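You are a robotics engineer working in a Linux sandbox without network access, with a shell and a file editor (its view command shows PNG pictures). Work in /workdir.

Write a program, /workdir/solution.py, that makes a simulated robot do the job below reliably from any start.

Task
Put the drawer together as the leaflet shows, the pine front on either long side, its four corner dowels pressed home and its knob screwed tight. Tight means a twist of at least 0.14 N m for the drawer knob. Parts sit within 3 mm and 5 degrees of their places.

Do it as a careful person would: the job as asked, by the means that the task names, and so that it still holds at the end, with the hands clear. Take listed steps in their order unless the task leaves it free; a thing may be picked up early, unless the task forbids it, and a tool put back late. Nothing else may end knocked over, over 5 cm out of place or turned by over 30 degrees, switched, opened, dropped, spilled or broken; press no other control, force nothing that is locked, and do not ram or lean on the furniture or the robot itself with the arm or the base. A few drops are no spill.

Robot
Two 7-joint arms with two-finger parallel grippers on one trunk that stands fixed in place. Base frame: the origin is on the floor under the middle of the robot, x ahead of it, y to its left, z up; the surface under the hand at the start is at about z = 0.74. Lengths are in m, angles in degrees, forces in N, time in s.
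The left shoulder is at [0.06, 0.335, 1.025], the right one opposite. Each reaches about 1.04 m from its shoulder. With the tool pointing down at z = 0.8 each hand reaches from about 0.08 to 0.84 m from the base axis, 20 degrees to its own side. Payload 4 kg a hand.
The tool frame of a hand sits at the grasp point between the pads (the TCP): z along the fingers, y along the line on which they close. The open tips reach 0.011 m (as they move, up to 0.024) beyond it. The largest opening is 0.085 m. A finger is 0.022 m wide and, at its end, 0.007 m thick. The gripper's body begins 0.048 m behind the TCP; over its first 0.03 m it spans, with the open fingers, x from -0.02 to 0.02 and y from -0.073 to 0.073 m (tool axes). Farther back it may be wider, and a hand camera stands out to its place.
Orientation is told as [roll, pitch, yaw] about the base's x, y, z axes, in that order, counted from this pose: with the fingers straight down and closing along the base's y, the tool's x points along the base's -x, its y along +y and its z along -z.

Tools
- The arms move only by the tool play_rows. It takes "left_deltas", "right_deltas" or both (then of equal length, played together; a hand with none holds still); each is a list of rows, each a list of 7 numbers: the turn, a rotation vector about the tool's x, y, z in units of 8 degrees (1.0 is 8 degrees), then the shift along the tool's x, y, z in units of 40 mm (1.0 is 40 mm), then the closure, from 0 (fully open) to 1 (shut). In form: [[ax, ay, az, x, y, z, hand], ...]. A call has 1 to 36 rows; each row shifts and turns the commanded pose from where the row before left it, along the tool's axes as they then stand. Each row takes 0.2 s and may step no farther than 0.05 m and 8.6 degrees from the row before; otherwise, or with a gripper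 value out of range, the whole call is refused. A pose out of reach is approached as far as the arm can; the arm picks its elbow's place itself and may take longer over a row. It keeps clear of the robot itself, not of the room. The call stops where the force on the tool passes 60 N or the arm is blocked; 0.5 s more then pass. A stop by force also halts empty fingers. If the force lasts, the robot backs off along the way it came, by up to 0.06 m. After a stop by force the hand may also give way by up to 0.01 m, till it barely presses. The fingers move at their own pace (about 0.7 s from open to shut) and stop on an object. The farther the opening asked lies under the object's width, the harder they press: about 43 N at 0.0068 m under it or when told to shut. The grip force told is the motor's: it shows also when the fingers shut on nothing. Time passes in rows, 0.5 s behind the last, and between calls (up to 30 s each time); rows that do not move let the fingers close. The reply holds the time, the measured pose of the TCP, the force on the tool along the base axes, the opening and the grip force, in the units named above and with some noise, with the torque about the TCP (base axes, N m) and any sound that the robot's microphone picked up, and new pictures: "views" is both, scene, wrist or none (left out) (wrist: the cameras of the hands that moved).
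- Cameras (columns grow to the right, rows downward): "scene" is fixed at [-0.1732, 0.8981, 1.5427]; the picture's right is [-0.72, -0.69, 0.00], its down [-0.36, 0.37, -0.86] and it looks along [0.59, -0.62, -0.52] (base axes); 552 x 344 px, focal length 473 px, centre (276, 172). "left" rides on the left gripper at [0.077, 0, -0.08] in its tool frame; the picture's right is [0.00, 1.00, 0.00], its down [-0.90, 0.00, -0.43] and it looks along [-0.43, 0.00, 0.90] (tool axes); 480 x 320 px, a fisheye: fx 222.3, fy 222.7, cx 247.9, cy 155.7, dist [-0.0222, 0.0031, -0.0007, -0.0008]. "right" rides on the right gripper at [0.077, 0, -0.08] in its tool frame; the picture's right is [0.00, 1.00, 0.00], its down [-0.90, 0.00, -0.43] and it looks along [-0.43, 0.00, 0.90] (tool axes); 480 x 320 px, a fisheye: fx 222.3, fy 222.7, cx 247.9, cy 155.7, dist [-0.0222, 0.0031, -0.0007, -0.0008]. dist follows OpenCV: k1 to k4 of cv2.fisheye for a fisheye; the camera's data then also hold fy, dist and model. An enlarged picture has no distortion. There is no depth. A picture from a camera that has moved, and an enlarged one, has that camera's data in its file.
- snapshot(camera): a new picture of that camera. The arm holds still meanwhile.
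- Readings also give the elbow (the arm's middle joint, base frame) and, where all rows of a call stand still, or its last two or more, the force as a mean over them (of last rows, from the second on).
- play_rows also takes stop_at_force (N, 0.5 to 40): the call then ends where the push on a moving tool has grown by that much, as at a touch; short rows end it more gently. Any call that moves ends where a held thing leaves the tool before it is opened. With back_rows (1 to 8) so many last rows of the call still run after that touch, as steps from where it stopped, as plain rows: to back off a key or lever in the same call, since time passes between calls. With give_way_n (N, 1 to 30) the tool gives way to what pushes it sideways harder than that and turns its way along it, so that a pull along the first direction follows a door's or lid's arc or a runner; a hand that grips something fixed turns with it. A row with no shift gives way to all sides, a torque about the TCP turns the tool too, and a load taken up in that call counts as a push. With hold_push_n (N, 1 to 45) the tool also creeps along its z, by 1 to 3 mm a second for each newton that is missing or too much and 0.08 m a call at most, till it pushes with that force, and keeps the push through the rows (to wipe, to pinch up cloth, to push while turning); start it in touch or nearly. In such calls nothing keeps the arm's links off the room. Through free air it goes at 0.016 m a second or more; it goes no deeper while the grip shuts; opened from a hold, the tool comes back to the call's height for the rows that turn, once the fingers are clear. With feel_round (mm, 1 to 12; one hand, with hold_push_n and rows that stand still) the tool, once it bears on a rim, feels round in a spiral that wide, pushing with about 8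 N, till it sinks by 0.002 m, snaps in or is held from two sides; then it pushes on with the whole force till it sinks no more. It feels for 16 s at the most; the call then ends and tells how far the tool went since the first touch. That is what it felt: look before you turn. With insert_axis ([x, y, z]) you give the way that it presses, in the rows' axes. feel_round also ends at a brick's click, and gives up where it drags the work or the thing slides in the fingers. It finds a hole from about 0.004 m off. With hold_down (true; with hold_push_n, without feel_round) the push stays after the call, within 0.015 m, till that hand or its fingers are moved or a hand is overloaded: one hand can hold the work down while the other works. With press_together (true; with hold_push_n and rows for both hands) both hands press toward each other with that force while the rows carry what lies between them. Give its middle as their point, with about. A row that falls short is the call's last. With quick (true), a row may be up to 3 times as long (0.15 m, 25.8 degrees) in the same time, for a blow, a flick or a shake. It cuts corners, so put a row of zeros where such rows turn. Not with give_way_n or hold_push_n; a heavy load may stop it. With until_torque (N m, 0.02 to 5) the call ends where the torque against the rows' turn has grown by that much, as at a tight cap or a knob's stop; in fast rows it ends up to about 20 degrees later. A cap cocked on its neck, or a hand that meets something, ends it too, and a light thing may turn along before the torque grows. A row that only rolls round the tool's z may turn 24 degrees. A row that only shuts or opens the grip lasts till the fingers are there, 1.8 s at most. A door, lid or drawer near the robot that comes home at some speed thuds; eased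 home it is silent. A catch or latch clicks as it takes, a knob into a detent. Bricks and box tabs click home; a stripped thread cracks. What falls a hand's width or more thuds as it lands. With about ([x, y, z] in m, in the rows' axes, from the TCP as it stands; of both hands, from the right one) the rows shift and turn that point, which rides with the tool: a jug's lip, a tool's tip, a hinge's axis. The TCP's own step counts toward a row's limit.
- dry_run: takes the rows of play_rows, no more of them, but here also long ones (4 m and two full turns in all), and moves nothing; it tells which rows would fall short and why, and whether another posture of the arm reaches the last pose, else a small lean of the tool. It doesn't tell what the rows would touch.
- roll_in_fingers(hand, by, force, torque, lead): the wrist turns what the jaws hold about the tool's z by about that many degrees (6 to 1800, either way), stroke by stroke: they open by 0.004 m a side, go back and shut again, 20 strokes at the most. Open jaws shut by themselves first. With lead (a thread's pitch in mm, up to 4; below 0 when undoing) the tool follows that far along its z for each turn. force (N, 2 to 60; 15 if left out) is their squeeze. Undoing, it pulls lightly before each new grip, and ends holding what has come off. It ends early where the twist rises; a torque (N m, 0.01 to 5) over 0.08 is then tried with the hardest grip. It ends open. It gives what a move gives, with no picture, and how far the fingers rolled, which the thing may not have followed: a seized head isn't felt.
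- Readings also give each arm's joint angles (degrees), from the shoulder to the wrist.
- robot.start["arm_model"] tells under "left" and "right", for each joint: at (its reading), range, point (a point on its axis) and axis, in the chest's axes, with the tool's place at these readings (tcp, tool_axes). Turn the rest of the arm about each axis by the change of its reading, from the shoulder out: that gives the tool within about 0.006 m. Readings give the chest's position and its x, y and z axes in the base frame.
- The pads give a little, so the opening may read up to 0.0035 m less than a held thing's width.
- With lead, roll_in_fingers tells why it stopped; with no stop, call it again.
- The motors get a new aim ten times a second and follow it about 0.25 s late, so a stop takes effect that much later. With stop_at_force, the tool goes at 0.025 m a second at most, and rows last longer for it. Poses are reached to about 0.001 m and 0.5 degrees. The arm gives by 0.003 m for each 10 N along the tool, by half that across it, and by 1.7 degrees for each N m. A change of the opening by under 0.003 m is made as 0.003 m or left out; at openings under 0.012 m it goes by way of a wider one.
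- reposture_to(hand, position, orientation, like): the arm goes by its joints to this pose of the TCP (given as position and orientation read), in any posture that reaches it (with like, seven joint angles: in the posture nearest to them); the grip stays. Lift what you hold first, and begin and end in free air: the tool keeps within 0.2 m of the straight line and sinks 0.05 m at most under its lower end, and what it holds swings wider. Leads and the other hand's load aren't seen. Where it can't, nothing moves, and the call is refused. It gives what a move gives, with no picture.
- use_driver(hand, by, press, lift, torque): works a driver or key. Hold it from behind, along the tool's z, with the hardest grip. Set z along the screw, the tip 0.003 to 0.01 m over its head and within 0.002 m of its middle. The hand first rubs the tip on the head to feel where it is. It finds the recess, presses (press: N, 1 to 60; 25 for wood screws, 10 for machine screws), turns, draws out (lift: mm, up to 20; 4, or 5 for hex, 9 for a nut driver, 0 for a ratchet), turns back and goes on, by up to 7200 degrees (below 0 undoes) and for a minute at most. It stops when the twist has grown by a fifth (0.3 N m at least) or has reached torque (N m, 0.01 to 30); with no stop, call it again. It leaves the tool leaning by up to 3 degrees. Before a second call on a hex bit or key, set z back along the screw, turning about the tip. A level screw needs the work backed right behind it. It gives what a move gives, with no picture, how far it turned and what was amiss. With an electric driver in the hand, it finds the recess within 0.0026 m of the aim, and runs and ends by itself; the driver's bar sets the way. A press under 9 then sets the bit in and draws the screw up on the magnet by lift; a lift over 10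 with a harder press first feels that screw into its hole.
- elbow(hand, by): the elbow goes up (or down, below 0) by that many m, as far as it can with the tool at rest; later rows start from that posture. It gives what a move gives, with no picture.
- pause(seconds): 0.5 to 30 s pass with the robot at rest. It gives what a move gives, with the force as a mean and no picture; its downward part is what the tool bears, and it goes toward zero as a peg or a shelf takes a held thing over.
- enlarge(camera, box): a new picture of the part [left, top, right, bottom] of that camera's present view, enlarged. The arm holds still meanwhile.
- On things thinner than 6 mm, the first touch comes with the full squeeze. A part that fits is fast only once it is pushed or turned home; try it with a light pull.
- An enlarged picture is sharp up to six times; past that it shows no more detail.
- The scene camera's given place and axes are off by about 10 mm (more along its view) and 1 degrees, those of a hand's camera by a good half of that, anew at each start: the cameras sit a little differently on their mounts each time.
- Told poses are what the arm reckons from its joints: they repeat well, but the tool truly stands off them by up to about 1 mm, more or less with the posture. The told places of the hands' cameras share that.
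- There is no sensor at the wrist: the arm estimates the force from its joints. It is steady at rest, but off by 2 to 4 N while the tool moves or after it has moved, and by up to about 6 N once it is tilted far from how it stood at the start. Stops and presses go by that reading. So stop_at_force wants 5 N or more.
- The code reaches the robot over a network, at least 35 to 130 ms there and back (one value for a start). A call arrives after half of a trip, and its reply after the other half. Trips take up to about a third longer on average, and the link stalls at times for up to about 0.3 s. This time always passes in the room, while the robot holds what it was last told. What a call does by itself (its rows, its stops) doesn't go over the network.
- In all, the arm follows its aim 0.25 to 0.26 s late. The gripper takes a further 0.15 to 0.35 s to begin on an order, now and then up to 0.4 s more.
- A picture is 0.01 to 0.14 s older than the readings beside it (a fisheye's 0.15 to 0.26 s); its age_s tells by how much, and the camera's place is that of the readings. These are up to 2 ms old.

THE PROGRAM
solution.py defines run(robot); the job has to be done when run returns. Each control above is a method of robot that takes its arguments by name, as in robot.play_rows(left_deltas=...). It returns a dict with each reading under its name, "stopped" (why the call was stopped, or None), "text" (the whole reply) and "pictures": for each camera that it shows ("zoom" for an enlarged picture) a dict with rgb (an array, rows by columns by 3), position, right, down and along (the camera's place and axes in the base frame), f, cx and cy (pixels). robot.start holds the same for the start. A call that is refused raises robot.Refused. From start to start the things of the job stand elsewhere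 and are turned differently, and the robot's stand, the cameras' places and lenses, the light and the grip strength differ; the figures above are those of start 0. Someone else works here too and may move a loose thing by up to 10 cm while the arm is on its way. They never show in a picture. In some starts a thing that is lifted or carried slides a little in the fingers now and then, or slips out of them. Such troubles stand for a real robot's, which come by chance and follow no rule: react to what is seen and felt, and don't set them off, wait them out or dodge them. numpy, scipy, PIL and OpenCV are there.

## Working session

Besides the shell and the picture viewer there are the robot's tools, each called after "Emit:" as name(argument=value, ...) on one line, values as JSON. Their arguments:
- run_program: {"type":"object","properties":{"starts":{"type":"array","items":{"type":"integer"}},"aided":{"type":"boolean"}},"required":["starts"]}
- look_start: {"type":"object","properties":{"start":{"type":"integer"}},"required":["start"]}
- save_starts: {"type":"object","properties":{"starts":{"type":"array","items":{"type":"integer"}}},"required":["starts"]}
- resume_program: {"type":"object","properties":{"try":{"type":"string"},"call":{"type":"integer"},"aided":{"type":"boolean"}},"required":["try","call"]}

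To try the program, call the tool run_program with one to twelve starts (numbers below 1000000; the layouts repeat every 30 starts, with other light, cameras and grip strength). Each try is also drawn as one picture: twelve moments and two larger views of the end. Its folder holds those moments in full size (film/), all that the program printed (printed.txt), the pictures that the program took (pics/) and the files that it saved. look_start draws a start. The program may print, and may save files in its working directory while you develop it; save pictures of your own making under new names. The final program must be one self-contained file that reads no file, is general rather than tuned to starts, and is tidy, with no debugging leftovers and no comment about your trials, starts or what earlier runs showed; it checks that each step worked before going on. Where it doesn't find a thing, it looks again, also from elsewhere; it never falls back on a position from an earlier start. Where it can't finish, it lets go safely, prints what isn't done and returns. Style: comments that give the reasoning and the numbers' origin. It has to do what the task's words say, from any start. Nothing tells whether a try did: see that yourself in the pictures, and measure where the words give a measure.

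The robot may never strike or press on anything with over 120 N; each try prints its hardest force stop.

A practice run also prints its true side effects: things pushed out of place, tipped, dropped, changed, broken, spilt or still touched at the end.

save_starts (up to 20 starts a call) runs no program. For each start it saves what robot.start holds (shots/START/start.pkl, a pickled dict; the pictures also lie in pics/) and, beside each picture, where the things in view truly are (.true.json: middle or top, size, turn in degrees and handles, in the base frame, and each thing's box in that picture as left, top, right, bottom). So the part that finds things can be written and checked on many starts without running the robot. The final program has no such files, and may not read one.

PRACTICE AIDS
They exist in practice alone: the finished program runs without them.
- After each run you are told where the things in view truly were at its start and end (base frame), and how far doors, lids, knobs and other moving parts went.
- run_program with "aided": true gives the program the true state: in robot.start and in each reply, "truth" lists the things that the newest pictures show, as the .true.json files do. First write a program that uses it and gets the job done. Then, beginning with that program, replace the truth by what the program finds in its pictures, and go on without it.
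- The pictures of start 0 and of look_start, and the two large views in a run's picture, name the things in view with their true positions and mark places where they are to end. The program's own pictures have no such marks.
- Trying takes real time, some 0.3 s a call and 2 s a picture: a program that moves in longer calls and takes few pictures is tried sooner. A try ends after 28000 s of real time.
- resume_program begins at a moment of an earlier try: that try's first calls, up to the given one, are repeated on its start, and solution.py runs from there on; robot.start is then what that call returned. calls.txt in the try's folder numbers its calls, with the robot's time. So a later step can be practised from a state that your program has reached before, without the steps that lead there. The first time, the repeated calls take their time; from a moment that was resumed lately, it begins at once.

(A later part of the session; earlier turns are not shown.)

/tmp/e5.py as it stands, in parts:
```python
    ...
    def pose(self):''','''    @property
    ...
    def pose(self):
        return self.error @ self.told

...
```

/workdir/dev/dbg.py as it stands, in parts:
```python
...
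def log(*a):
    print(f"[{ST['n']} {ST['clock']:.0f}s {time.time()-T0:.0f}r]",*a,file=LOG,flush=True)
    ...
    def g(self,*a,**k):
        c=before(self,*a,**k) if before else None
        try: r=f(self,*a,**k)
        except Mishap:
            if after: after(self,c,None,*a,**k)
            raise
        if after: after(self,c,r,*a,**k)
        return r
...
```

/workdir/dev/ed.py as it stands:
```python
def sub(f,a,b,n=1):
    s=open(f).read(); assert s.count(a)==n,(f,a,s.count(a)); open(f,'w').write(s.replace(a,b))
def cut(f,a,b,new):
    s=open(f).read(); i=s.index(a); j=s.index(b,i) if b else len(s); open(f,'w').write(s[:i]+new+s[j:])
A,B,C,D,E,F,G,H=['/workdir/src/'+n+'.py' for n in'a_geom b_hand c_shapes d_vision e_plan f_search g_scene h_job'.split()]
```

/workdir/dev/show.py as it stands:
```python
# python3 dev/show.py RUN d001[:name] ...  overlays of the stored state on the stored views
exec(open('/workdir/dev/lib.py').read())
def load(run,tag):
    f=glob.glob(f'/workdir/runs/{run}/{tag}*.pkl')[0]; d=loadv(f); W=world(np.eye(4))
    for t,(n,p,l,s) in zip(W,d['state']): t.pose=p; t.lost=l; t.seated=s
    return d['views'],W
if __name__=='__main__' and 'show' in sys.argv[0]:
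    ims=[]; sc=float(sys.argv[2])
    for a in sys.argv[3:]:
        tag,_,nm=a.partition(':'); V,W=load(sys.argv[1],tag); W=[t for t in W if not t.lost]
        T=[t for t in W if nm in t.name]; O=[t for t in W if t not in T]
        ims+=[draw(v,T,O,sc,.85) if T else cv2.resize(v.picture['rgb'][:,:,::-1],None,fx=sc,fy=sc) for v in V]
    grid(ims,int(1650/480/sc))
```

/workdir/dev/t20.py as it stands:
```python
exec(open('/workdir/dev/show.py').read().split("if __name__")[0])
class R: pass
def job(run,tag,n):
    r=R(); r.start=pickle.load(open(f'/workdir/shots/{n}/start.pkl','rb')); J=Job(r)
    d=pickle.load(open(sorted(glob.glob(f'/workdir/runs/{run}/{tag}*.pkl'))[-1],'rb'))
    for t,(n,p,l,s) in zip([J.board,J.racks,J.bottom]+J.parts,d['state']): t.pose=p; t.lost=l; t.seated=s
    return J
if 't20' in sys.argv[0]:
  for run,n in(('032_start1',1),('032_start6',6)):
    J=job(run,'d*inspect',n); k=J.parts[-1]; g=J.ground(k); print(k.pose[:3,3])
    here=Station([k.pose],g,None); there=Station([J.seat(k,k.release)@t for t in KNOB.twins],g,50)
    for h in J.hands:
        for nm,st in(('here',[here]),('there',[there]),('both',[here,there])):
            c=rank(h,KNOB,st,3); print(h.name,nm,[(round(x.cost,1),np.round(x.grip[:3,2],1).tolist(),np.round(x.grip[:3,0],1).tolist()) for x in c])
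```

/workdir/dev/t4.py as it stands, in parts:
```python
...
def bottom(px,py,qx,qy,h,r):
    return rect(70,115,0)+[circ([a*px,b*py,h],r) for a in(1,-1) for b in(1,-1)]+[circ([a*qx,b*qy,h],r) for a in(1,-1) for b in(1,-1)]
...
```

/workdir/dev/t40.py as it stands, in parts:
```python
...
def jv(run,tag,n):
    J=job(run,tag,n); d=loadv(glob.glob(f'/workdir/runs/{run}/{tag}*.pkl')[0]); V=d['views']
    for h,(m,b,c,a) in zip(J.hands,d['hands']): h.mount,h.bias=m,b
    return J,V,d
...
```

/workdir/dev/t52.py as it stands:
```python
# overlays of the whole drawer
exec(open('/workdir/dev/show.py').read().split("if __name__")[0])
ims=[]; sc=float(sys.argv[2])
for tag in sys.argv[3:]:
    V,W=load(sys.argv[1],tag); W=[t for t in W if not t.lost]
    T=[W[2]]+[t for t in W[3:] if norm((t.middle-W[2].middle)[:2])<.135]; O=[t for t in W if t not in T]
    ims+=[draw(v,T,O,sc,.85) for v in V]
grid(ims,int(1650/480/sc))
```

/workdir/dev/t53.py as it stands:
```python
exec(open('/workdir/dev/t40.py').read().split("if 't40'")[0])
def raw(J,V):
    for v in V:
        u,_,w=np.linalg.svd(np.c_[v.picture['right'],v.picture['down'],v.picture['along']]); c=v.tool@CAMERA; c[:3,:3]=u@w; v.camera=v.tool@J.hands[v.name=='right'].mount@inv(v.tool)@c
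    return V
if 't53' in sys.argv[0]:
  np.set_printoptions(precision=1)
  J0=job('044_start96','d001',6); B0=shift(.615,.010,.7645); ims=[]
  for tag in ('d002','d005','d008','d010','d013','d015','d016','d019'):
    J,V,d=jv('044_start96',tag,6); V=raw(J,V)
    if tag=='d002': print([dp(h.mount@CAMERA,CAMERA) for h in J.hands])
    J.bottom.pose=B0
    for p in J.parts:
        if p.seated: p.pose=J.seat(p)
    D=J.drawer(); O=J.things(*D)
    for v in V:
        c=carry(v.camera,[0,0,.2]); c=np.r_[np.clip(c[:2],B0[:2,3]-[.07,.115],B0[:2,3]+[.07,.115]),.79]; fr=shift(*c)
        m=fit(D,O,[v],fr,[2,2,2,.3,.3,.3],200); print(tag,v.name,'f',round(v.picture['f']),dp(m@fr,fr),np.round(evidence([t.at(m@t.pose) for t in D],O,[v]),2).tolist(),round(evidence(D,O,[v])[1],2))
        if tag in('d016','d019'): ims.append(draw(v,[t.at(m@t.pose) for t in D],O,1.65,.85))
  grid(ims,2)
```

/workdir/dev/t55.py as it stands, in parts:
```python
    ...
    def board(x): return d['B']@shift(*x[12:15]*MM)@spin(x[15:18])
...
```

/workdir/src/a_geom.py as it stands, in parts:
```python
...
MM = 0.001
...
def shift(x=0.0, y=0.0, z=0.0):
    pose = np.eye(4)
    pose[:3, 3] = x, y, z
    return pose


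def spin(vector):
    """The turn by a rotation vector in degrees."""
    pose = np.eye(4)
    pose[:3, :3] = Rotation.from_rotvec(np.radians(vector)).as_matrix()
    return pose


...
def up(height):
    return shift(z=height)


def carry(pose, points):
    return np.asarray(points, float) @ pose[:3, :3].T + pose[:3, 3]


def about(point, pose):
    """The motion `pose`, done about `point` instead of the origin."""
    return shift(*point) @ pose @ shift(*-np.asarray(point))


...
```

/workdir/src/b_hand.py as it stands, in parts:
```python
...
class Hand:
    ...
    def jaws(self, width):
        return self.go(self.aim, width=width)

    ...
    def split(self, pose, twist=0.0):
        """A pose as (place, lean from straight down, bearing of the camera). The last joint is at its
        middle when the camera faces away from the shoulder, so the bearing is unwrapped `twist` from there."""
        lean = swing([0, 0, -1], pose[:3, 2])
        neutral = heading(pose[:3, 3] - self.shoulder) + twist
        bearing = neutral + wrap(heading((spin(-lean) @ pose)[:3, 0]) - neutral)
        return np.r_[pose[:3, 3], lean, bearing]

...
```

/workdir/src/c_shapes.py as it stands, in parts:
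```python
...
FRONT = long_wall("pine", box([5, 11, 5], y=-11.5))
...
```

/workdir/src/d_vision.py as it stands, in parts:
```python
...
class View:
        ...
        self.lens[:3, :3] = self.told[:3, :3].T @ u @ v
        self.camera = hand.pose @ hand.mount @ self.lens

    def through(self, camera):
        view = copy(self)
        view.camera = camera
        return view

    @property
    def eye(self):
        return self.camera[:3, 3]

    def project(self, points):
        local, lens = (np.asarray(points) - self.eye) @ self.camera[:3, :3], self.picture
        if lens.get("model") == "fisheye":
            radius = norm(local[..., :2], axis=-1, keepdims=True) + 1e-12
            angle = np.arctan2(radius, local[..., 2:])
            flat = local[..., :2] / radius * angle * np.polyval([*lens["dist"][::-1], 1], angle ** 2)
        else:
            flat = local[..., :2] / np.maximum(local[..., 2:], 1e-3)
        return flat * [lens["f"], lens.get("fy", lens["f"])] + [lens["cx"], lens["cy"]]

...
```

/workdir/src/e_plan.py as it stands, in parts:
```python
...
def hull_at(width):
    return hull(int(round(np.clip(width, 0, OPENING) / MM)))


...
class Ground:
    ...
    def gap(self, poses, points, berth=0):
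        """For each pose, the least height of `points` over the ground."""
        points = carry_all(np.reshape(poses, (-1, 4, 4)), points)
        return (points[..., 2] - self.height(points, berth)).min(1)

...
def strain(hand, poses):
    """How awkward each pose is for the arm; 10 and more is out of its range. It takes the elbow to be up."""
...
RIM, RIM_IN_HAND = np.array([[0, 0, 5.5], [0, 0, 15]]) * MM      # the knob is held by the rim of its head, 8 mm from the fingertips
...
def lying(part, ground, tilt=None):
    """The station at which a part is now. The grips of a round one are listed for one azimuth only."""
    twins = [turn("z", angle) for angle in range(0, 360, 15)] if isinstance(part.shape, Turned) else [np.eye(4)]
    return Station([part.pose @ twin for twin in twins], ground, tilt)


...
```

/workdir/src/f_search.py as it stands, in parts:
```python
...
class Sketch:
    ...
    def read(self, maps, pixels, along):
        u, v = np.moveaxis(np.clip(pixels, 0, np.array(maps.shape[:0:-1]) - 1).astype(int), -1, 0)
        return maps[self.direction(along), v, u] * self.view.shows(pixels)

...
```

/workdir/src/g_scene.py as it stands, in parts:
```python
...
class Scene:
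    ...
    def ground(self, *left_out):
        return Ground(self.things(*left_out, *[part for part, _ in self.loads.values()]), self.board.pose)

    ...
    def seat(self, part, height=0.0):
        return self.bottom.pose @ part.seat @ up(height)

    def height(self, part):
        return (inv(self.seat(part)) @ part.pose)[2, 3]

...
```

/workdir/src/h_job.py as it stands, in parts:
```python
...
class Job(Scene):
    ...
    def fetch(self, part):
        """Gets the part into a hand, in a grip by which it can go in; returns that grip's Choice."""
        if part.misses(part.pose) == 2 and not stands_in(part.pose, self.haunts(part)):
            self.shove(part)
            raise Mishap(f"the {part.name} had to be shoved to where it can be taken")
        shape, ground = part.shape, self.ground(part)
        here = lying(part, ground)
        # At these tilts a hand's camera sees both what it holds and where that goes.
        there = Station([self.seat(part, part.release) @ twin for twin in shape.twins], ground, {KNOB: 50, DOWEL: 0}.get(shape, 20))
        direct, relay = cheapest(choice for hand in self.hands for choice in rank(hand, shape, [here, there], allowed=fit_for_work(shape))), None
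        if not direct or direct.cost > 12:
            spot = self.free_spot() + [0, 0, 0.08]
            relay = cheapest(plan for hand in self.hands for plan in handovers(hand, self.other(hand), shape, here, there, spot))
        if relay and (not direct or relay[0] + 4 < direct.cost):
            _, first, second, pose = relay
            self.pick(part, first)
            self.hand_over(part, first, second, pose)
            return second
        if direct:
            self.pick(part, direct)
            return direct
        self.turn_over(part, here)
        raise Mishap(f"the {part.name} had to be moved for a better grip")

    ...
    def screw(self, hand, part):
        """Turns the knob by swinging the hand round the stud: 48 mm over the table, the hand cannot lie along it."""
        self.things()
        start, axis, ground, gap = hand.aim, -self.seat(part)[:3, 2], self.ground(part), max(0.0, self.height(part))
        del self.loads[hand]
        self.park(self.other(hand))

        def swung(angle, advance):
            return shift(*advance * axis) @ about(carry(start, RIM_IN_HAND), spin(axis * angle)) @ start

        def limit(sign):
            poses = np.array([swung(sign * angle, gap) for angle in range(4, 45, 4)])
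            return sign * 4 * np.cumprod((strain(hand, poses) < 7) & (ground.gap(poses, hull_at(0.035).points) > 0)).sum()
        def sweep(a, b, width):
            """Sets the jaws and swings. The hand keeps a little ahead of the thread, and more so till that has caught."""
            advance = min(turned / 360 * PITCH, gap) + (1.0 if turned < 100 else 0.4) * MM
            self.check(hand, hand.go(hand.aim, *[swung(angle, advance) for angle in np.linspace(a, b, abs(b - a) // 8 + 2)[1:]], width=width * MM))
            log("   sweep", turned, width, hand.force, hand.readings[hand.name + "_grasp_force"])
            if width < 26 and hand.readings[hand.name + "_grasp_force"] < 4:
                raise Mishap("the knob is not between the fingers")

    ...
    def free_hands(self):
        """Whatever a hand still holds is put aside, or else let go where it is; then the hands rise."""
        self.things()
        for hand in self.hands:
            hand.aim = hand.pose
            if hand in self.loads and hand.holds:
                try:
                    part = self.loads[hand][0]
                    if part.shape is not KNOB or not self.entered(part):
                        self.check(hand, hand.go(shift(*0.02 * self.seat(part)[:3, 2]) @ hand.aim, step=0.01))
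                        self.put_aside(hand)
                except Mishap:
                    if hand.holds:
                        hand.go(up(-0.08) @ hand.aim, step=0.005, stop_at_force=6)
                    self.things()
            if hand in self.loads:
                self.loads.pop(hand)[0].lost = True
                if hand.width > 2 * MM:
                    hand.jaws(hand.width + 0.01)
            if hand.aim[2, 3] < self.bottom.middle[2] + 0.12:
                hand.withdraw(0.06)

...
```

```bash
cd /workdir && cat > dev/t58.py <<'EOF'
exec(open('/workdir/dev/t53.py').read().split("if 't53'")[0])
np.set_printoptions(precision=1)
J,V,d=jv('044_start96','d232',6); k=J.parts[-1]; hand=J.hands[1]; H0=d['loads']['right'][1]; g=J.ground(k)
print((J.bottom.middle-J.board.middle)*1e3)
start=shift(*(J.seat(k,k.release)[:3,3]-k.middle))@k.pose@inv(H0); axis=-J.seat(k)[:3,2]; print(hand.split(start)*[1e3,1e3,1e3,1,1,1])
for adv in (0,.0048):
  P=np.array([shift(*adv*axis)@about(carry(start,RIM_IN_HAND),spin(axis*a))@start for a in range(-44,45,8)])
  print(strain(hand,P)); print(g.gap(P,hull_at(.035).points)*1e3); print(g.gap(P,hull_at(.035).finger_points)*1e3)
EOF
python3 dev/t58.py; grep -h "range" runs/04[1-4]_*/log.txt | cut -c1-60; grep -h -A1 "INSTALL knob" runs/04[1-4]_*/log.txt | grep pick | sed 's/.*pick//' | cut -c1-190
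```

```text
[-15.    1.5   0. ]
[572 1015s 1006r] range -36 44 0.005063368235228238 [-1.2  1
[649 1111s 1330r] range -36 44 0.004875306640593546 [-0.4 -0
[618 1142s 1230r] range -44 44 0.004357950525577636 [0.7 0.7
[985 2077s 1816r] range -44 44 0.004461716898036094 [-0.5  0
[603 1092s 1059r] range -24 36 0.005282193188926088 [-1.4  1
[604 1166s 1097r] range -44 44 0.004968659069235715 [-0.7  0
[606 1094s 1062r] range -36 44 0.004973273837443171 [-1.1  0
 cost 2.5 w26 [7. 7.] grip [-9.6  0.  17. ] x[-77   0 -64] z[ 64   0 -77] | left [547.8 129.7 785. ] lean[-38.2  10.5] b75 left [510.8 -37.6 798.4] lean[-11.3 -50.4] b7
 cost 2.6 w26 [7. 7.] grip [-9.6  0.  17. ] x[-77   0 -64] z[ 64   0 -77] | left [549.1  78.5 783.6] lean[-38.7   9.8] b76 left [514.5 -88.6 797.2] lean[-10.4 -50.6] b8
 cost 5.7 w26 [7. 7.] grip [-9.6  0.  17. ] x[-77   0 -64] z[ 64   0 -77] | left [525.8 260.9 786.2] lean[-35.6   9.6] b75 left [460.7 107.8 798.1] lean[ 11.  -50.4] b-7
 cost 1.5 w26 [7.] grip [-14.1   0.   10.6] x[-34   0 -94] z[ 94   0 -34] | left [466.7 111.9 804.6] lean[  0.2 -21.2] b0
 cost 2.4 w26 [7. 7.] grip [-9.6  0.  17. ] x[-77   0 -64] z[ 64   0 -77] | left [547.9 178.  784.6] lean[-38.3  10. ] b75 left [512.2   8.7 798.2] lean[  0.2 -50. ] b0
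 cost 3.1 w16 [4. 7.] grip [-20.  -0.  -7.] x[34  0 94] z[ 94   0 -34] | left [529.  125.4 783.5] lean[-4.8 -1.8] b14 left [421.5  55.3 771.7] lean[-0. -0.] b-30
 cost 2.7 w26 [7. 7.] grip [-14.1   0.   10.6] x[-34   0 -94] z[ 94   0 -34] | right [437.8  47.9 769.2] lean[-1.  0.] b153 right [526.4 -41.4 802.5] lean[  0.1 -20. ] b0
 cost 1.8 w26 [7.] grip [  0.    0.  -14.1] x[100   0   0] z[  0   0 100] | right [446.4 -14.4 767.1] lean[0.8 1. ] b-30
 cost 1.6 w26 [7. 7.] grip [-13.   0.  13.] x[-50   0 -87] z[ 87   0 -50] | right [ 459.5 -140.5  769.6] lean[ 4.7 -4.2] b34 right [524.  -38.  800.9] lean[-13.4 -30.4] b4
 cost 1.6 w26 [7. 7.] grip [-13.   0.  13.] x[-50   0 -87] z[ 87   0 -50] | right [ 459.7 -140.6  769.7] lean[ 4.8 -4.3] b34 right [524.  -38.  800.9] lean[-13.4 -30.4] b4
 cost 1.6 w26 [7. 7.] grip [-13.   0.  13.] x[-50   0 -87] z[ 87   0 -50] | right [ 459.9 -140.7  769.5] lean[ 4.7 -4.1] b34 right [524.  -38.  800.9] lean[-13.4 -30.4] b4
 cost 1.6 w26 [7. 7.] grip [-13.   0.  13.] x[-50   0 -87] z[ 87   0 -50] | right [ 459.6 -140.6  769.8] lean[ 4.8 -4.3] b34 right [524.  -38.  800.9] lean[-13.4 -30.4] b4
 cost 1.6 w26 [7. 7.] grip [-13.   0.  13.] x[-50   0 -87] z[ 87   0 -50] | right [ 460.2 -141.4  769.5] lean[ 7.5 -2.4] b32 right [524.  -38.  800.9] lean[-13.4 -30.4] b4
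 cost 1.6 w26 [7. 7.] grip [-13.   0.  13.] x[-50   0 -87] z[ 87   0 -50] | right [ 459.5 -140.6  769.7] lean[ 4.9 -4.5] b34 right [524.  -38.  800.9] lean[-13.4 -30.4] b4
 cost 1.6 w26 [7. 7.] grip [-13.   0.  13.] x[-50   0 -87] z[ 87   0 -50] | right [ 459.6 -140.5  769.8] lean[ 4.8 -4.3] b34 right [524.  -38.  800.9] lean[-13.4 -30.4] b4
 cost 1.6 w26 [7. 7.] grip [-13.   0.  13.] x[-50   0 -87] z[ 87   0 -50] | right [ 459.8 -140.6  769.6] lean[ 4.8 -4.3] b34 right [524.  -38.  800.9] lean[-13.4 -30.4] b4
 cost 1.6 w26 [7. 7.] grip [-13.   0.  13.] x[-50   0 -87] z[ 87   0 -50] | right [ 459.6 -140.5  769.7] lean[ 4.8 -4.4] b34 right [524.  -38.  800.9] lean[-13.4 -30.4] b4
 cost 1.6 w26 [7. 7.] grip [-13.   0.  13.] x[-50   0 -87] z[ 87   0 -50] | right [ 459.6 -140.7  769.6] lean[ 4.9 -4.5] b34 right [524.  -38.  800.9] lean[-13.4 -30.4] b4
 cost 1.6 w26 [7. 7.] grip [-13.   0.  13.] x[-50   0 -87] z[ 87   0 -50] | right [ 459.6 -140.5  769.8] lean[ 4.8 -4.4] b34 right [524.  -38.  800.9] lean[-13.4 -30.4] b4
 cost 2.4 w26 [7. 7.] grip [-9.6  0.  17. ] x[-77   0 -64] z[ 64   0 -77] | left [547.5 179.3 784.7] lean[-38.7  10.3] b75 left [510.5  10.  798. ] lean[  0. -50.] b0
 cost 6.9 w26 [4. 7.] grip [-20.4  -0.    9.2] x[50  0 87] z[ 87   0 -50] | left [548.7 167.9 787.5] lean[-22.9   6.4] b3 left [425.2 -59.4 764.5] lean[-60.   0.] b-90
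 cost 2.4 w26 [7. 7.] grip [-9.6  0.  17. ] x[-77   0 -64] z[ 64   0 -77] | left [428.4 -72.1 769.4] lean[-34.6  13.4] b77 left [510.8  10.1 798. ] lean[ -0. -50.] b-0
 cost 1.9 w26 [7. 7.] grip [-13.   0.  13.] x[-50   0 -87] z[ 87   0 -50] | left [419.1 -84.4 769.5] lean[-9.3 -1.6] b-132 left [514.8   6.8 800.9] lean[ 13.6 -30.3] b-4
 cost 2.7 w26 [7. 7.] grip [-9.6  0.  17. ] x[-77   0 -64] z[ 64   0 -77] | left [549.1 279.5 784.7] lean[-39.   10.4] b75 left [511.7 106.3 797.7] lean[ 11.  -50.4] b-7
 cost 2.4 w26 [7. 7.] grip [-9.6  0.  17. ] x[-77   0 -64] z[ 64   0 -77] | left [547.8 179.4 783.9] lean[-38.6  10.3] b75 left [511.2   9.8 797.6] lean[ -0.2 -50. ] b-0
 cost 2.5 w26 [7. 7.] grip [-9.6  0.  17. ] x[-77   0 -64] z[ 64   0 -77] | left [547.5 129.3 784.5] lean[-38.9  10.2] b75 left [512.3 -38.  797.8] lean[-11.  -50.4] b7
 cost 2.3 w26 [7. 7.] grip [-9.6  0.  17. ] x[-77   0 -64] z[ 64   0 -77] | left [590.1 171.2 784.3] lean[-37.    9.8] b75 left [511.4  10.7 798.1] lean[ -0.2 -50. ] b-0
 cost 1.9 w26 [7. 7.] grip [-13.   0.  13.] x[-50   0 -87] z[ 87   0 -50] | left [ 421.2 -106.3  769.3] lean[-8.2 -4.2] b-82 left [516.5   6.8 801. ] lean[ 13.4 -30.4] b-4
 cost 2.2 w26 [7. 7.] grip [-14.1   0.   10.6] x[-34   0 -94] z[ 94   0 -34] | left [423.4 -99.9 767.5] lean[-21.   -4.8] b-82 left [504.6  13.5 802.5] lean[ -0.4 -20. ] b-1
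 cost 2.7 w26 [7. 7.] grip [-14.1   0.   10.6] x[-34   0 -94] z[ 94   0 -34] | left [412.3 -94.7 767.4] lean[-20.   -4.5] b-82 left [503.7  15.8 802.1] lean[-14.7 -20. ] b2
 cost 2.5 w26 [7. 7.] grip [-14.1   0.   10.6] x[-34   0 -94] z[ 94   0 -34] | right [400.5  14.8 768.3] lean[ -0.  -20.2] b-0 right [489.1  13.8 802.5] lean[ -0.2 -20. ] b-1
 cost 13.8 w26 [7. 7.] grip [-15.    0.    5.5] x[   0    0 -100] z[100   0   0] | right [426.9  36.3 767.3] lean[ 0.  24.3] b179 right [495.9  14.8 810.2] lean[0.1 2.7] b-1
 cost 8.2 w16 [7.] grip [-20.    0.  -17.5] x[   0    0 -100] z[100   0   0] | right [407.5  22.5 776.5] lean[46.  17.5] b168
 cost 8.1 w16 [7.] grip [-20.    0.  -17.5] x[   0    0 -100] z[100   0   0] | right [407.   21.2 775.8] lean[45.6 15.8] b170
 cost 15.7 w26 [7. 7.] grip [-15.    0.    5.5] x[   0    0 -100] z[100   0   0] | right [429.1  34.5 767.8] lean[ 0.  20.3] b178 right [495.8  14.3 810. ] lean[-0.1  2.8] b-2Traceback (most recent call last):
  File "/workdir/dev/t58.py", line 5, in <module>
    start=shift(*(J.seat(k,k.release)[:3,3]-k.middle))@k.pose@inv(H0); axis=-J.seat(k)[:3,2]; print(hand.split(start)*[1e3,1e3,1e3,1,1,1])
                                                                                                    ~~~~~~~~~~~~~~~~~^~~~~~~~~~~~~~~~~~~~
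ValueError: operands could not be broadcast together with shapes (7,) (6,) 
```

```bash
cd /workdir && sed -i 's/\[1e3,1e3,1e3,1,1,1\]/[1e3,1e3,1e3,1,1,1,1]/' dev/t58.py && python3 dev/t58.py; python3 dev/t52.py 044_start96 1.1 d232
```

```text
[-15.    1.5   0. ]
[490.2  12.8 803.5  -0.2 -20.5  -0.   -0.3]
[4.7 2.5 1.5 0.8 0.3 0.1 0.  0.  1.9 1.2 1.3 1.6]
[11.6 13.6 16.  18.7 21.7 24.9 25.  21.8 18.8 16.1 13.7 11.7]
[11.6 13.6 16.  18.7 21.7 24.9 25.  21.8 18.8 16.1 13.7 11.7]
[4.8 2.5 1.5 0.8 0.3 0.1 0.  0.  1.4 1.3 1.3 1.6]
[ 9.9 11.6 13.7 16.3 19.2 22.4 22.5 19.3 16.4 13.8 11.6  9.9]
[ 9.9 11.6 13.7 16.3 19.2 22.4 22.5 19.3 16.4 13.8 11.6  9.9]
```

View /workdir/pics/m1.png

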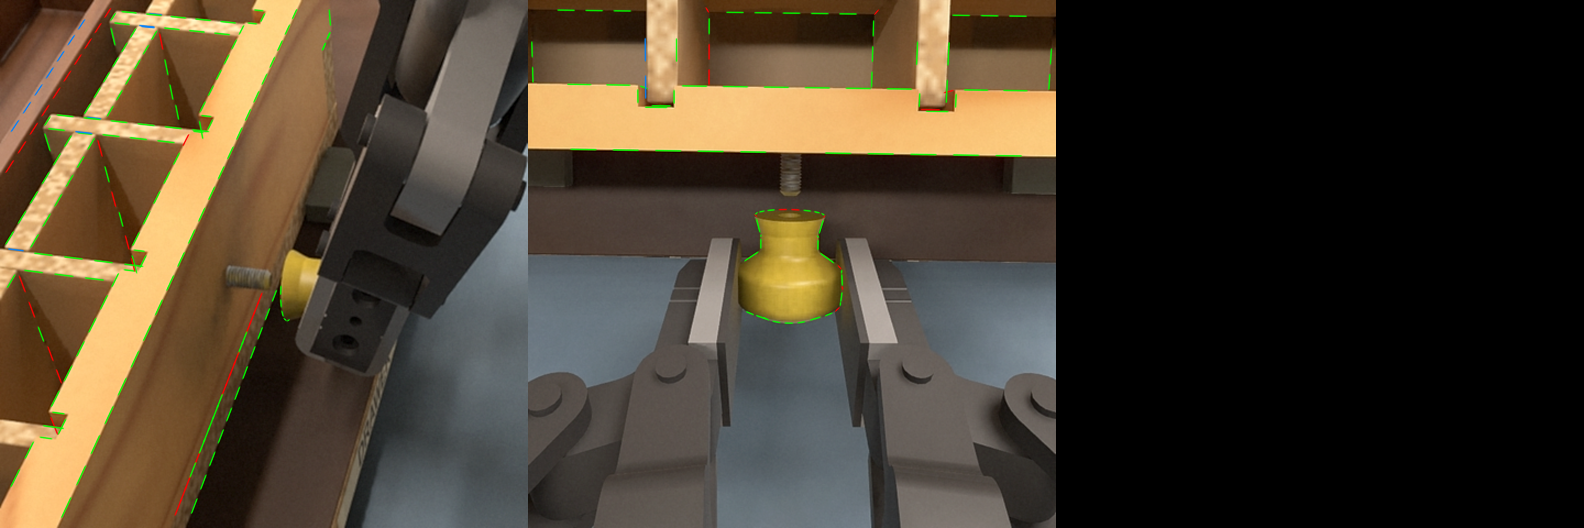

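```bash
cd /workdir && cat > /tmp/e6.py <<'EOF'
exec(open('/workdir/dev/ed.py').read())
sub(H,'''        start, axis, ground, gap = hand.aim, -self.seat(part)[:3, 2], self.ground(part), max(0.0, self.height(part))
''','''        start, axis, gap = hand.aim, -self.seat(part)[:3, 2], max(0.0, self.height(part))
        ground = self.ground(part, *[wall for wall in self.parts if wall.shape is FRONT])       # a swing keeps its distance from the front
''')
sub(H,'''                self.loads.pop(hand)[0].lost = True
                if hand.width > 2 * MM:
                    hand.jaws(hand.width + 0.01)
''','''                self.loads.pop(hand)[0].lost = True
            if hand.squeezes:
                hand.jaws(hand.width + 0.01)
''')
sub(B,'''    @property
    def force(self):''','''    @property
    def squeezes(self):
        return self.width > 2 * MM and self.readings[self.name + "_grasp_force"] > 4

    @property
    def force(self):''')
sub(H,'''            log("   sweep", turned, width, hand.force, hand.readings[hand.name + "_grasp_force"])
            if width < 26 and hand.readings[hand.name + "_grasp_force"] < 4:
''','''            log("   sweep", turned, width, hand.force, hand.readings[hand.name + "_grasp_force"])
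            if width < 26 and not hand.squeezes:
''')
sub(H,'''        shape, ground = part.shape, self.ground(part)
        here = lying(part, ground)
''','''        shape, ground = part.shape, self.ground(part)
        sunk = -ground.gap(part.pose, shape.points, 3)[0]
        if 0 < sunk < 3 * MM:       # the pictures put it a little inside what it lies on
            part.pose = up(sunk) @ part.pose
        here = lying(part, ground)
''')
EOF
python3 /tmp/e6.py; cat > dev/t59.py <<'EOF'
exec(open('/workdir/dev/t20.py').read().split("if 't20'")[0])
J=job('044_start96','d001',6)
for p in J.parts:
    if not p.lost: print(p.name,round(-J.ground(p).gap(p.pose,p.shape.points,3)[0]*1e3,1),end='; ')
EOF
python3 dev/t59.py
```

```text
right side -0.0; left side -0.0; back -0.2; front 0.2; dowel 1 14.0; dowel 2 14.0; dowel 3 14.0; dowel 4 14.0; long divider 1 0.2; long divider 2 0.0; short divider 1 -0.0; short divider 2 -0.0; short divider 3 -0.0; short divider 4 -0.0; knob 0.0; 
```

```bash
cd /workdir && ls && cat mk.sh && wc src/*.py dev/dbg.py && ./mk.sh dev/dbg.py && wc solution.py
```

```text
dev
mk.sh
pics
runs
shots
solution.py
src
src_bak_043
start0
summ.py
summ2.py
#!/bin/bash
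cd /workdir; cat src/*.py "$@" > solution.py; python3 -c "exec(open('solution.py').read().replace(\"open('log.txt','w')\",'None'))"
    77    237   2024 src/a_geom.py
   186   1179   9376 src/b_hand.py
   181   1257   9176 src/c_shapes.py
   183   1376  11016 src/d_vision.py
   351   2911  21308 src/e_plan.py
   256   1948  15546 src/f_search.py
   397   2968  23686 src/g_scene.py
   488   3107  26687 src/h_job.py
    94    371   6319 dev/dbg.py
  2213  15354 125138 total
  2213  15354 125138 solution.py
```

```bash
cd /workdir && cat src/a_geom.py src/b_hand.py
```

```text
import itertools
from collections import namedtuple
from copy import copy
from functools import cached_property, lru_cache

import cv2
import numpy as np
from numpy.linalg import inv, norm
from scipy.ndimage import gaussian_filter1d
from scipy.optimize import least_squares
from scipy.spatial.transform import Rotation

MM = 0.001


# ---------------------------------------------------------------- poses (4 x 4 matrices, metres)

def shift(x=0.0, y=0.0, z=0.0):
    pose = np.eye(4)
    pose[:3, 3] = x, y, z
    return pose


def spin(vector):
    """The turn by a rotation vector in degrees."""
    pose = np.eye(4)
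    pose[:3, :3] = Rotation.from_rotvec(np.radians(vector)).as_matrix()
    return pose


def turn(axis, degrees):
    return spin(np.eye(3)["xyz".index(axis)] * degrees)


def motion(vector):
    """A pose from a shift and a rotation vector, six numbers in all."""
    return shift(*vector[:3]) @ spin(vector[3:])


def spin_of(pose):
    return np.degrees(Rotation.from_matrix(pose[:3, :3]).as_rotvec())


def up(height):
    return shift(z=height)


def carry(pose, points):
    return np.asarray(points, float) @ pose[:3, :3].T + pose[:3, 3]


def about(point, pose):
    """The motion `pose`, done about `point` instead of the origin."""
    return shift(*point) @ pose @ shift(*-np.asarray(point))


def unit(vectors):
    return vectors / (norm(vectors, axis=-1, keepdims=True) + 1e-12)


def swing(a, b):
    """Rotation vector (degrees) of the shortest turn from direction a to direction b."""
    axis = np.cross(a, b)
    return axis / (norm(axis) + 1e-12) * np.degrees(np.arctan2(norm(axis), np.dot(a, b)))


def heading(vector):
    return np.degrees(np.arctan2(vector[1], vector[0]))


def wrap(degrees, period=360):
    return (degrees + period / 2) % period - period / 2


def aiming(point, bearing, tilt=0.0):
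    """Tool at `point`, fingers down, its camera toward `bearing`; `tilt` raises the camera."""
    return shift(*point) @ turn("z", bearing) @ turn("x", 180) @ turn("y", tilt)


# ---------------------------------------------------------------- the arms

OPENING = 0.085     # largest opening of the jaws
UPPER_ARM, FOREARM, WRIST = 0.421, 0.314, 0.31     # shoulder - elbow - wrist - TCP, from the arm model
CAMERA = shift(0.077, 0, -0.08) @ turn("y", -25.5) @ turn("z", 90)      # its axes: right, down, along
SHORT_OF = "out of reach"       # a reply's words for a row that fell short, which ends the call
JOINT_ENDS = np.array([175, 126, 175, 145, 175, 117, 175])


class Hand:
    """One arm. `aim` mirrors the pose that the robot was last told, since rows are relative."""

    def __init__(self, robot, readings, name):
        self.robot, self.readings, self.name = robot, readings, name
        self.side = 1 if name == "left" else -1
        self.shoulder = np.array([0.06, 0.335 * self.side, 1.025])
        self.mount = np.eye(4)      # the camera's true place on the hand, from its nominal one
        self.zeros = np.zeros(7)    # what the joints' readings are off by
        self.error = np.eye(4)      # the motion from the tool's told pose to its true one that follows from this
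        self.failures = []          # tool poses that did not work
        self.aim = self.pose
        self.closure = 0.0
        self.heard = ""
        self.dropped = False        # the robot has told that the held thing left the tool

    def call(self, control, **arguments):
        reply = getattr(self.robot, control)(**arguments)
        self.readings.update(reply)
        self.heard += " ".join(line for line in reply["text"].splitlines() if "heard" in line)
        self.dropped |= "left the tool" in (reply.get("stopped") or "")
        return reply

    @property
    def told(self):
        angles = Rotation.from_euler("xyz", self.readings[self.name + "_orientation"], degrees=True)
        return shift(*self.readings[self.name + "_position"]) @ spin(np.degrees(angles.as_rotvec())) @ turn("y", 180)

    @property
    def pose(self):
        return self.error @ self.told

    @property
    def width(self):
        return self.readings[self.name + "_width"]

    @property
    def holds(self):
        return self.width > 2 * MM and not self.dropped

    @property
    def squeezes(self):
        return self.width > 2 * MM and self.readings[self.name + "_grasp_force"] > 4

    @property
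    def force(self):
        return np.array(self.readings[self.name + "_wrist_force"])

    @property
    def moment(self):
        return np.array(self.readings[self.name + "_moment"])

    @property
    def joints(self):
        return np.array(self.readings[self.name + "_joint angles"])

    @property
    def wound(self):
        """Whether a joint is near its end, or soon will be: the wrist bent backward, with the forearm turned over."""
        joints = self.joints
        return (abs(joints) > JOINT_ENDS - 8).any() or (joints[5] < -10 and abs(joints[4]) > 105)

    @property
    def levers(self):
        """For each joint, the shift (m) and turn (degrees) of the base frame by which one degree of it moves the tool."""
        model, link, rows = self.robot.start["arm_model"][self.name], shift(*self.readings["chest position"]), []
        for point, axis, angle in zip(model["point"], model["axis"], self.joints - model["at"]):
            turned = link[:3, :3] @ axis
            rows.append([*np.radians(np.cross(carry(link, point), turned)), *turned])
            link = link @ about(point, spin(np.multiply(axis, angle)))
        return np.array(rows)

    def reckon(self):
        """Works out the tool's error for the present posture; it holds for the small moves that follow."""
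        error = motion(self.zeros @ self.levers)
        self.aim, self.error = error @ inv(self.error) @ self.aim, error

    def limbs(self, poses):
        """The elbow and the wrist for tool poses, with the elbow as high as it goes."""
        wrist = poses[..., :3, 3] - WRIST * poses[..., :3, 2]
        arm, length = unit(wrist - self.shoulder), norm(wrist - self.shoulder, axis=-1, keepdims=True)
        along = (UPPER_ARM ** 2 - FOREARM ** 2 + length ** 2) / (2 * length)
        lift = unit(np.array([0, 0, 1]) - arm * arm[..., 2:]) * np.sqrt(np.maximum(UPPER_ARM ** 2 - along ** 2, 0))
        return self.shoulder + arm * along + lift, wrist

    def raise_elbow(self):
        """The arm lets its elbow drift sideways; the plans count on its being up."""
        if self.limbs(self.aim)[0][2] - self.readings[self.name + "_elbow"][2] > 0.035:
            self.call("elbow", hand=self.name, by=0.4)
            self.aim = self.pose

    def miss(self, goal):
        """How far the tool stands from `goal`: shift (m) and turn (degrees), base axes."""
        pose = self.pose
        return pose[:3, 3] - goal[:3, 3], spin_of(pose @ inv(goal))

    def shunned(self, poses):
        """A cost for poses like those that failed, so that the next attempt is a different one."""
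        return sum(3 * np.exp(-(((poses - failure) * [4, 4, 4, 60]) ** 2).sum((-1, -2))) for failure in self.failures)

    def rows(self, goals, step, degrees):
        """Rows through `goals`, and the aim after each. The robot rounds a row to 0.1 mm, so
        the same is done here and the remainder goes into the next row."""
        rows, aims = [], [self.aim]
        for start, goal in zip([self.aim, *goals], goals):
            way, twist = goal[:3, 3] - start[:3, 3], spin_of(inv(start) @ goal)
            count = int(max(1, np.ceil(max(norm(way) / step, norm(twist) / degrees) - 0.02)))
            for part in np.arange(1, count + 1) / count:
                delta = inv(aims[-1]) @ shift(*way * part) @ start @ spin(twist * part)
                move, rotate = np.round(delta[:3, 3], 4), np.round(spin_of(delta), 2)
                rows.append([*map(float, rotate / 8), *map(float, move / 0.04), self.closure])
                aims.append(aims[-1] @ shift(*move) @ spin(rotate))
        return rows, aims

    def go(self, *goals, step=0.04, degrees=8, rest=0, width=None, **options):
        """Moves through `goals`, then stands for `rest` rows. Returns why it was stopped, or None."""
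        if width is not None:
            self.closure = float(np.clip(1 - width / OPENING, 0, 1))
        rows, aims = self.rows([*goals, *[goals[-1]] * rest], step, degrees)
        for first in range(0, len(rows), 36):
            reply = self.call("play_rows", **{self.name + "_deltas": rows[first:first + 36]}, **options)
            stopped = reply["stopped"] or next((line for line in reply["text"].splitlines() if SHORT_OF in line), None)
            if stopped:
                self.aim = self.pose
                return stopped
        self.aim = aims[-1]
        return None

    def jaws(self, width):
        return self.go(self.aim, width=width)

    def settle(self, goal, within=0.4 * MM, tries=3):
        """Goes to `goal` in free air and works off what joint friction leaves (up to 1 mm)."""
        stopped = self.go(goal, rest=2)
        for _ in range(tries):
            off, twisted = self.miss(goal)
            if stopped or (abs(off).max() < within and abs(twisted).max() < 0.25):
                break
            self.aim = self.aim @ inv(goal) @ self.pose
            stopped = self.go(goal, rest=2)
        return stopped

    def withdraw(self, height):
        """Goes straight up out of a contact, and takes the aim from where the tool then rests."""
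        stopped = self.go(up(height) @ self.aim, step=0.02, rest=2)
        self.aim = self.pose
        return stopped

    def reposture(self, goal):
        """Goes to `goal` by the joints, into the posture with the elbow up and the wrist not flipped."""
        angles = Rotation.from_matrix((goal @ turn("y", 180))[:3, :3]).as_euler("xyz", degrees=True)
        outward = heading(goal[:3, 3] - self.shoulder)
        like = [-self.side * outward, 20, 0, 95, 0, 65, -self.side * (self.split(goal)[6] - outward)]
        self.call("reposture_to", hand=self.name, position=goal[:3, 3].tolist(), orientation=angles.tolist(), like=like)
        self.aim = self.pose

    def split(self, pose, twist=0.0):
        """A pose as (place, lean from straight down, bearing of the camera). The last joint is at its
        middle when the camera faces away from the shoulder, so the bearing is unwrapped `twist` from there."""
        lean = swing([0, 0, -1], pose[:3, 2])
        neutral = heading(pose[:3, 3] - self.shoulder) + twist
        bearing = neutral + wrap(heading((spin(-lean) @ pose)[:3, 0]) - neutral)
        return np.r_[pose[:3, 3], lean, bearing]

    def route(self, start, goal):
        """Poses from `start` to `goal` that turn the wrist the way round that its last joint allows."""
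        a, b = self.split(start, np.clip(-self.side * self.joints[6], -25, 25)), self.split(goal)
        count = int(np.ceil(max(norm(b[:3] - a[:3]) / 0.04, (norm(b[3:6] - a[3:6]) + abs(b[6] - a[6])) / 8, 1)))
        steps = [a + (b - a) * part for part in np.arange(1, count + 1) / count]
        return [shift(*s[:3]) @ spin(s[3:6]) @ aiming([0, 0, 0], s[6]) for s in steps]

    def travel(self, goal, height=0.0, **options):
        """Rises to `height`, crosses over and comes down on `goal`."""
        start, end = (up(max(0.0, height - pose[2, 3])) @ pose for pose in (self.aim, goal))
        return self.go(start, *self.route(start, end), goal, **options)
```

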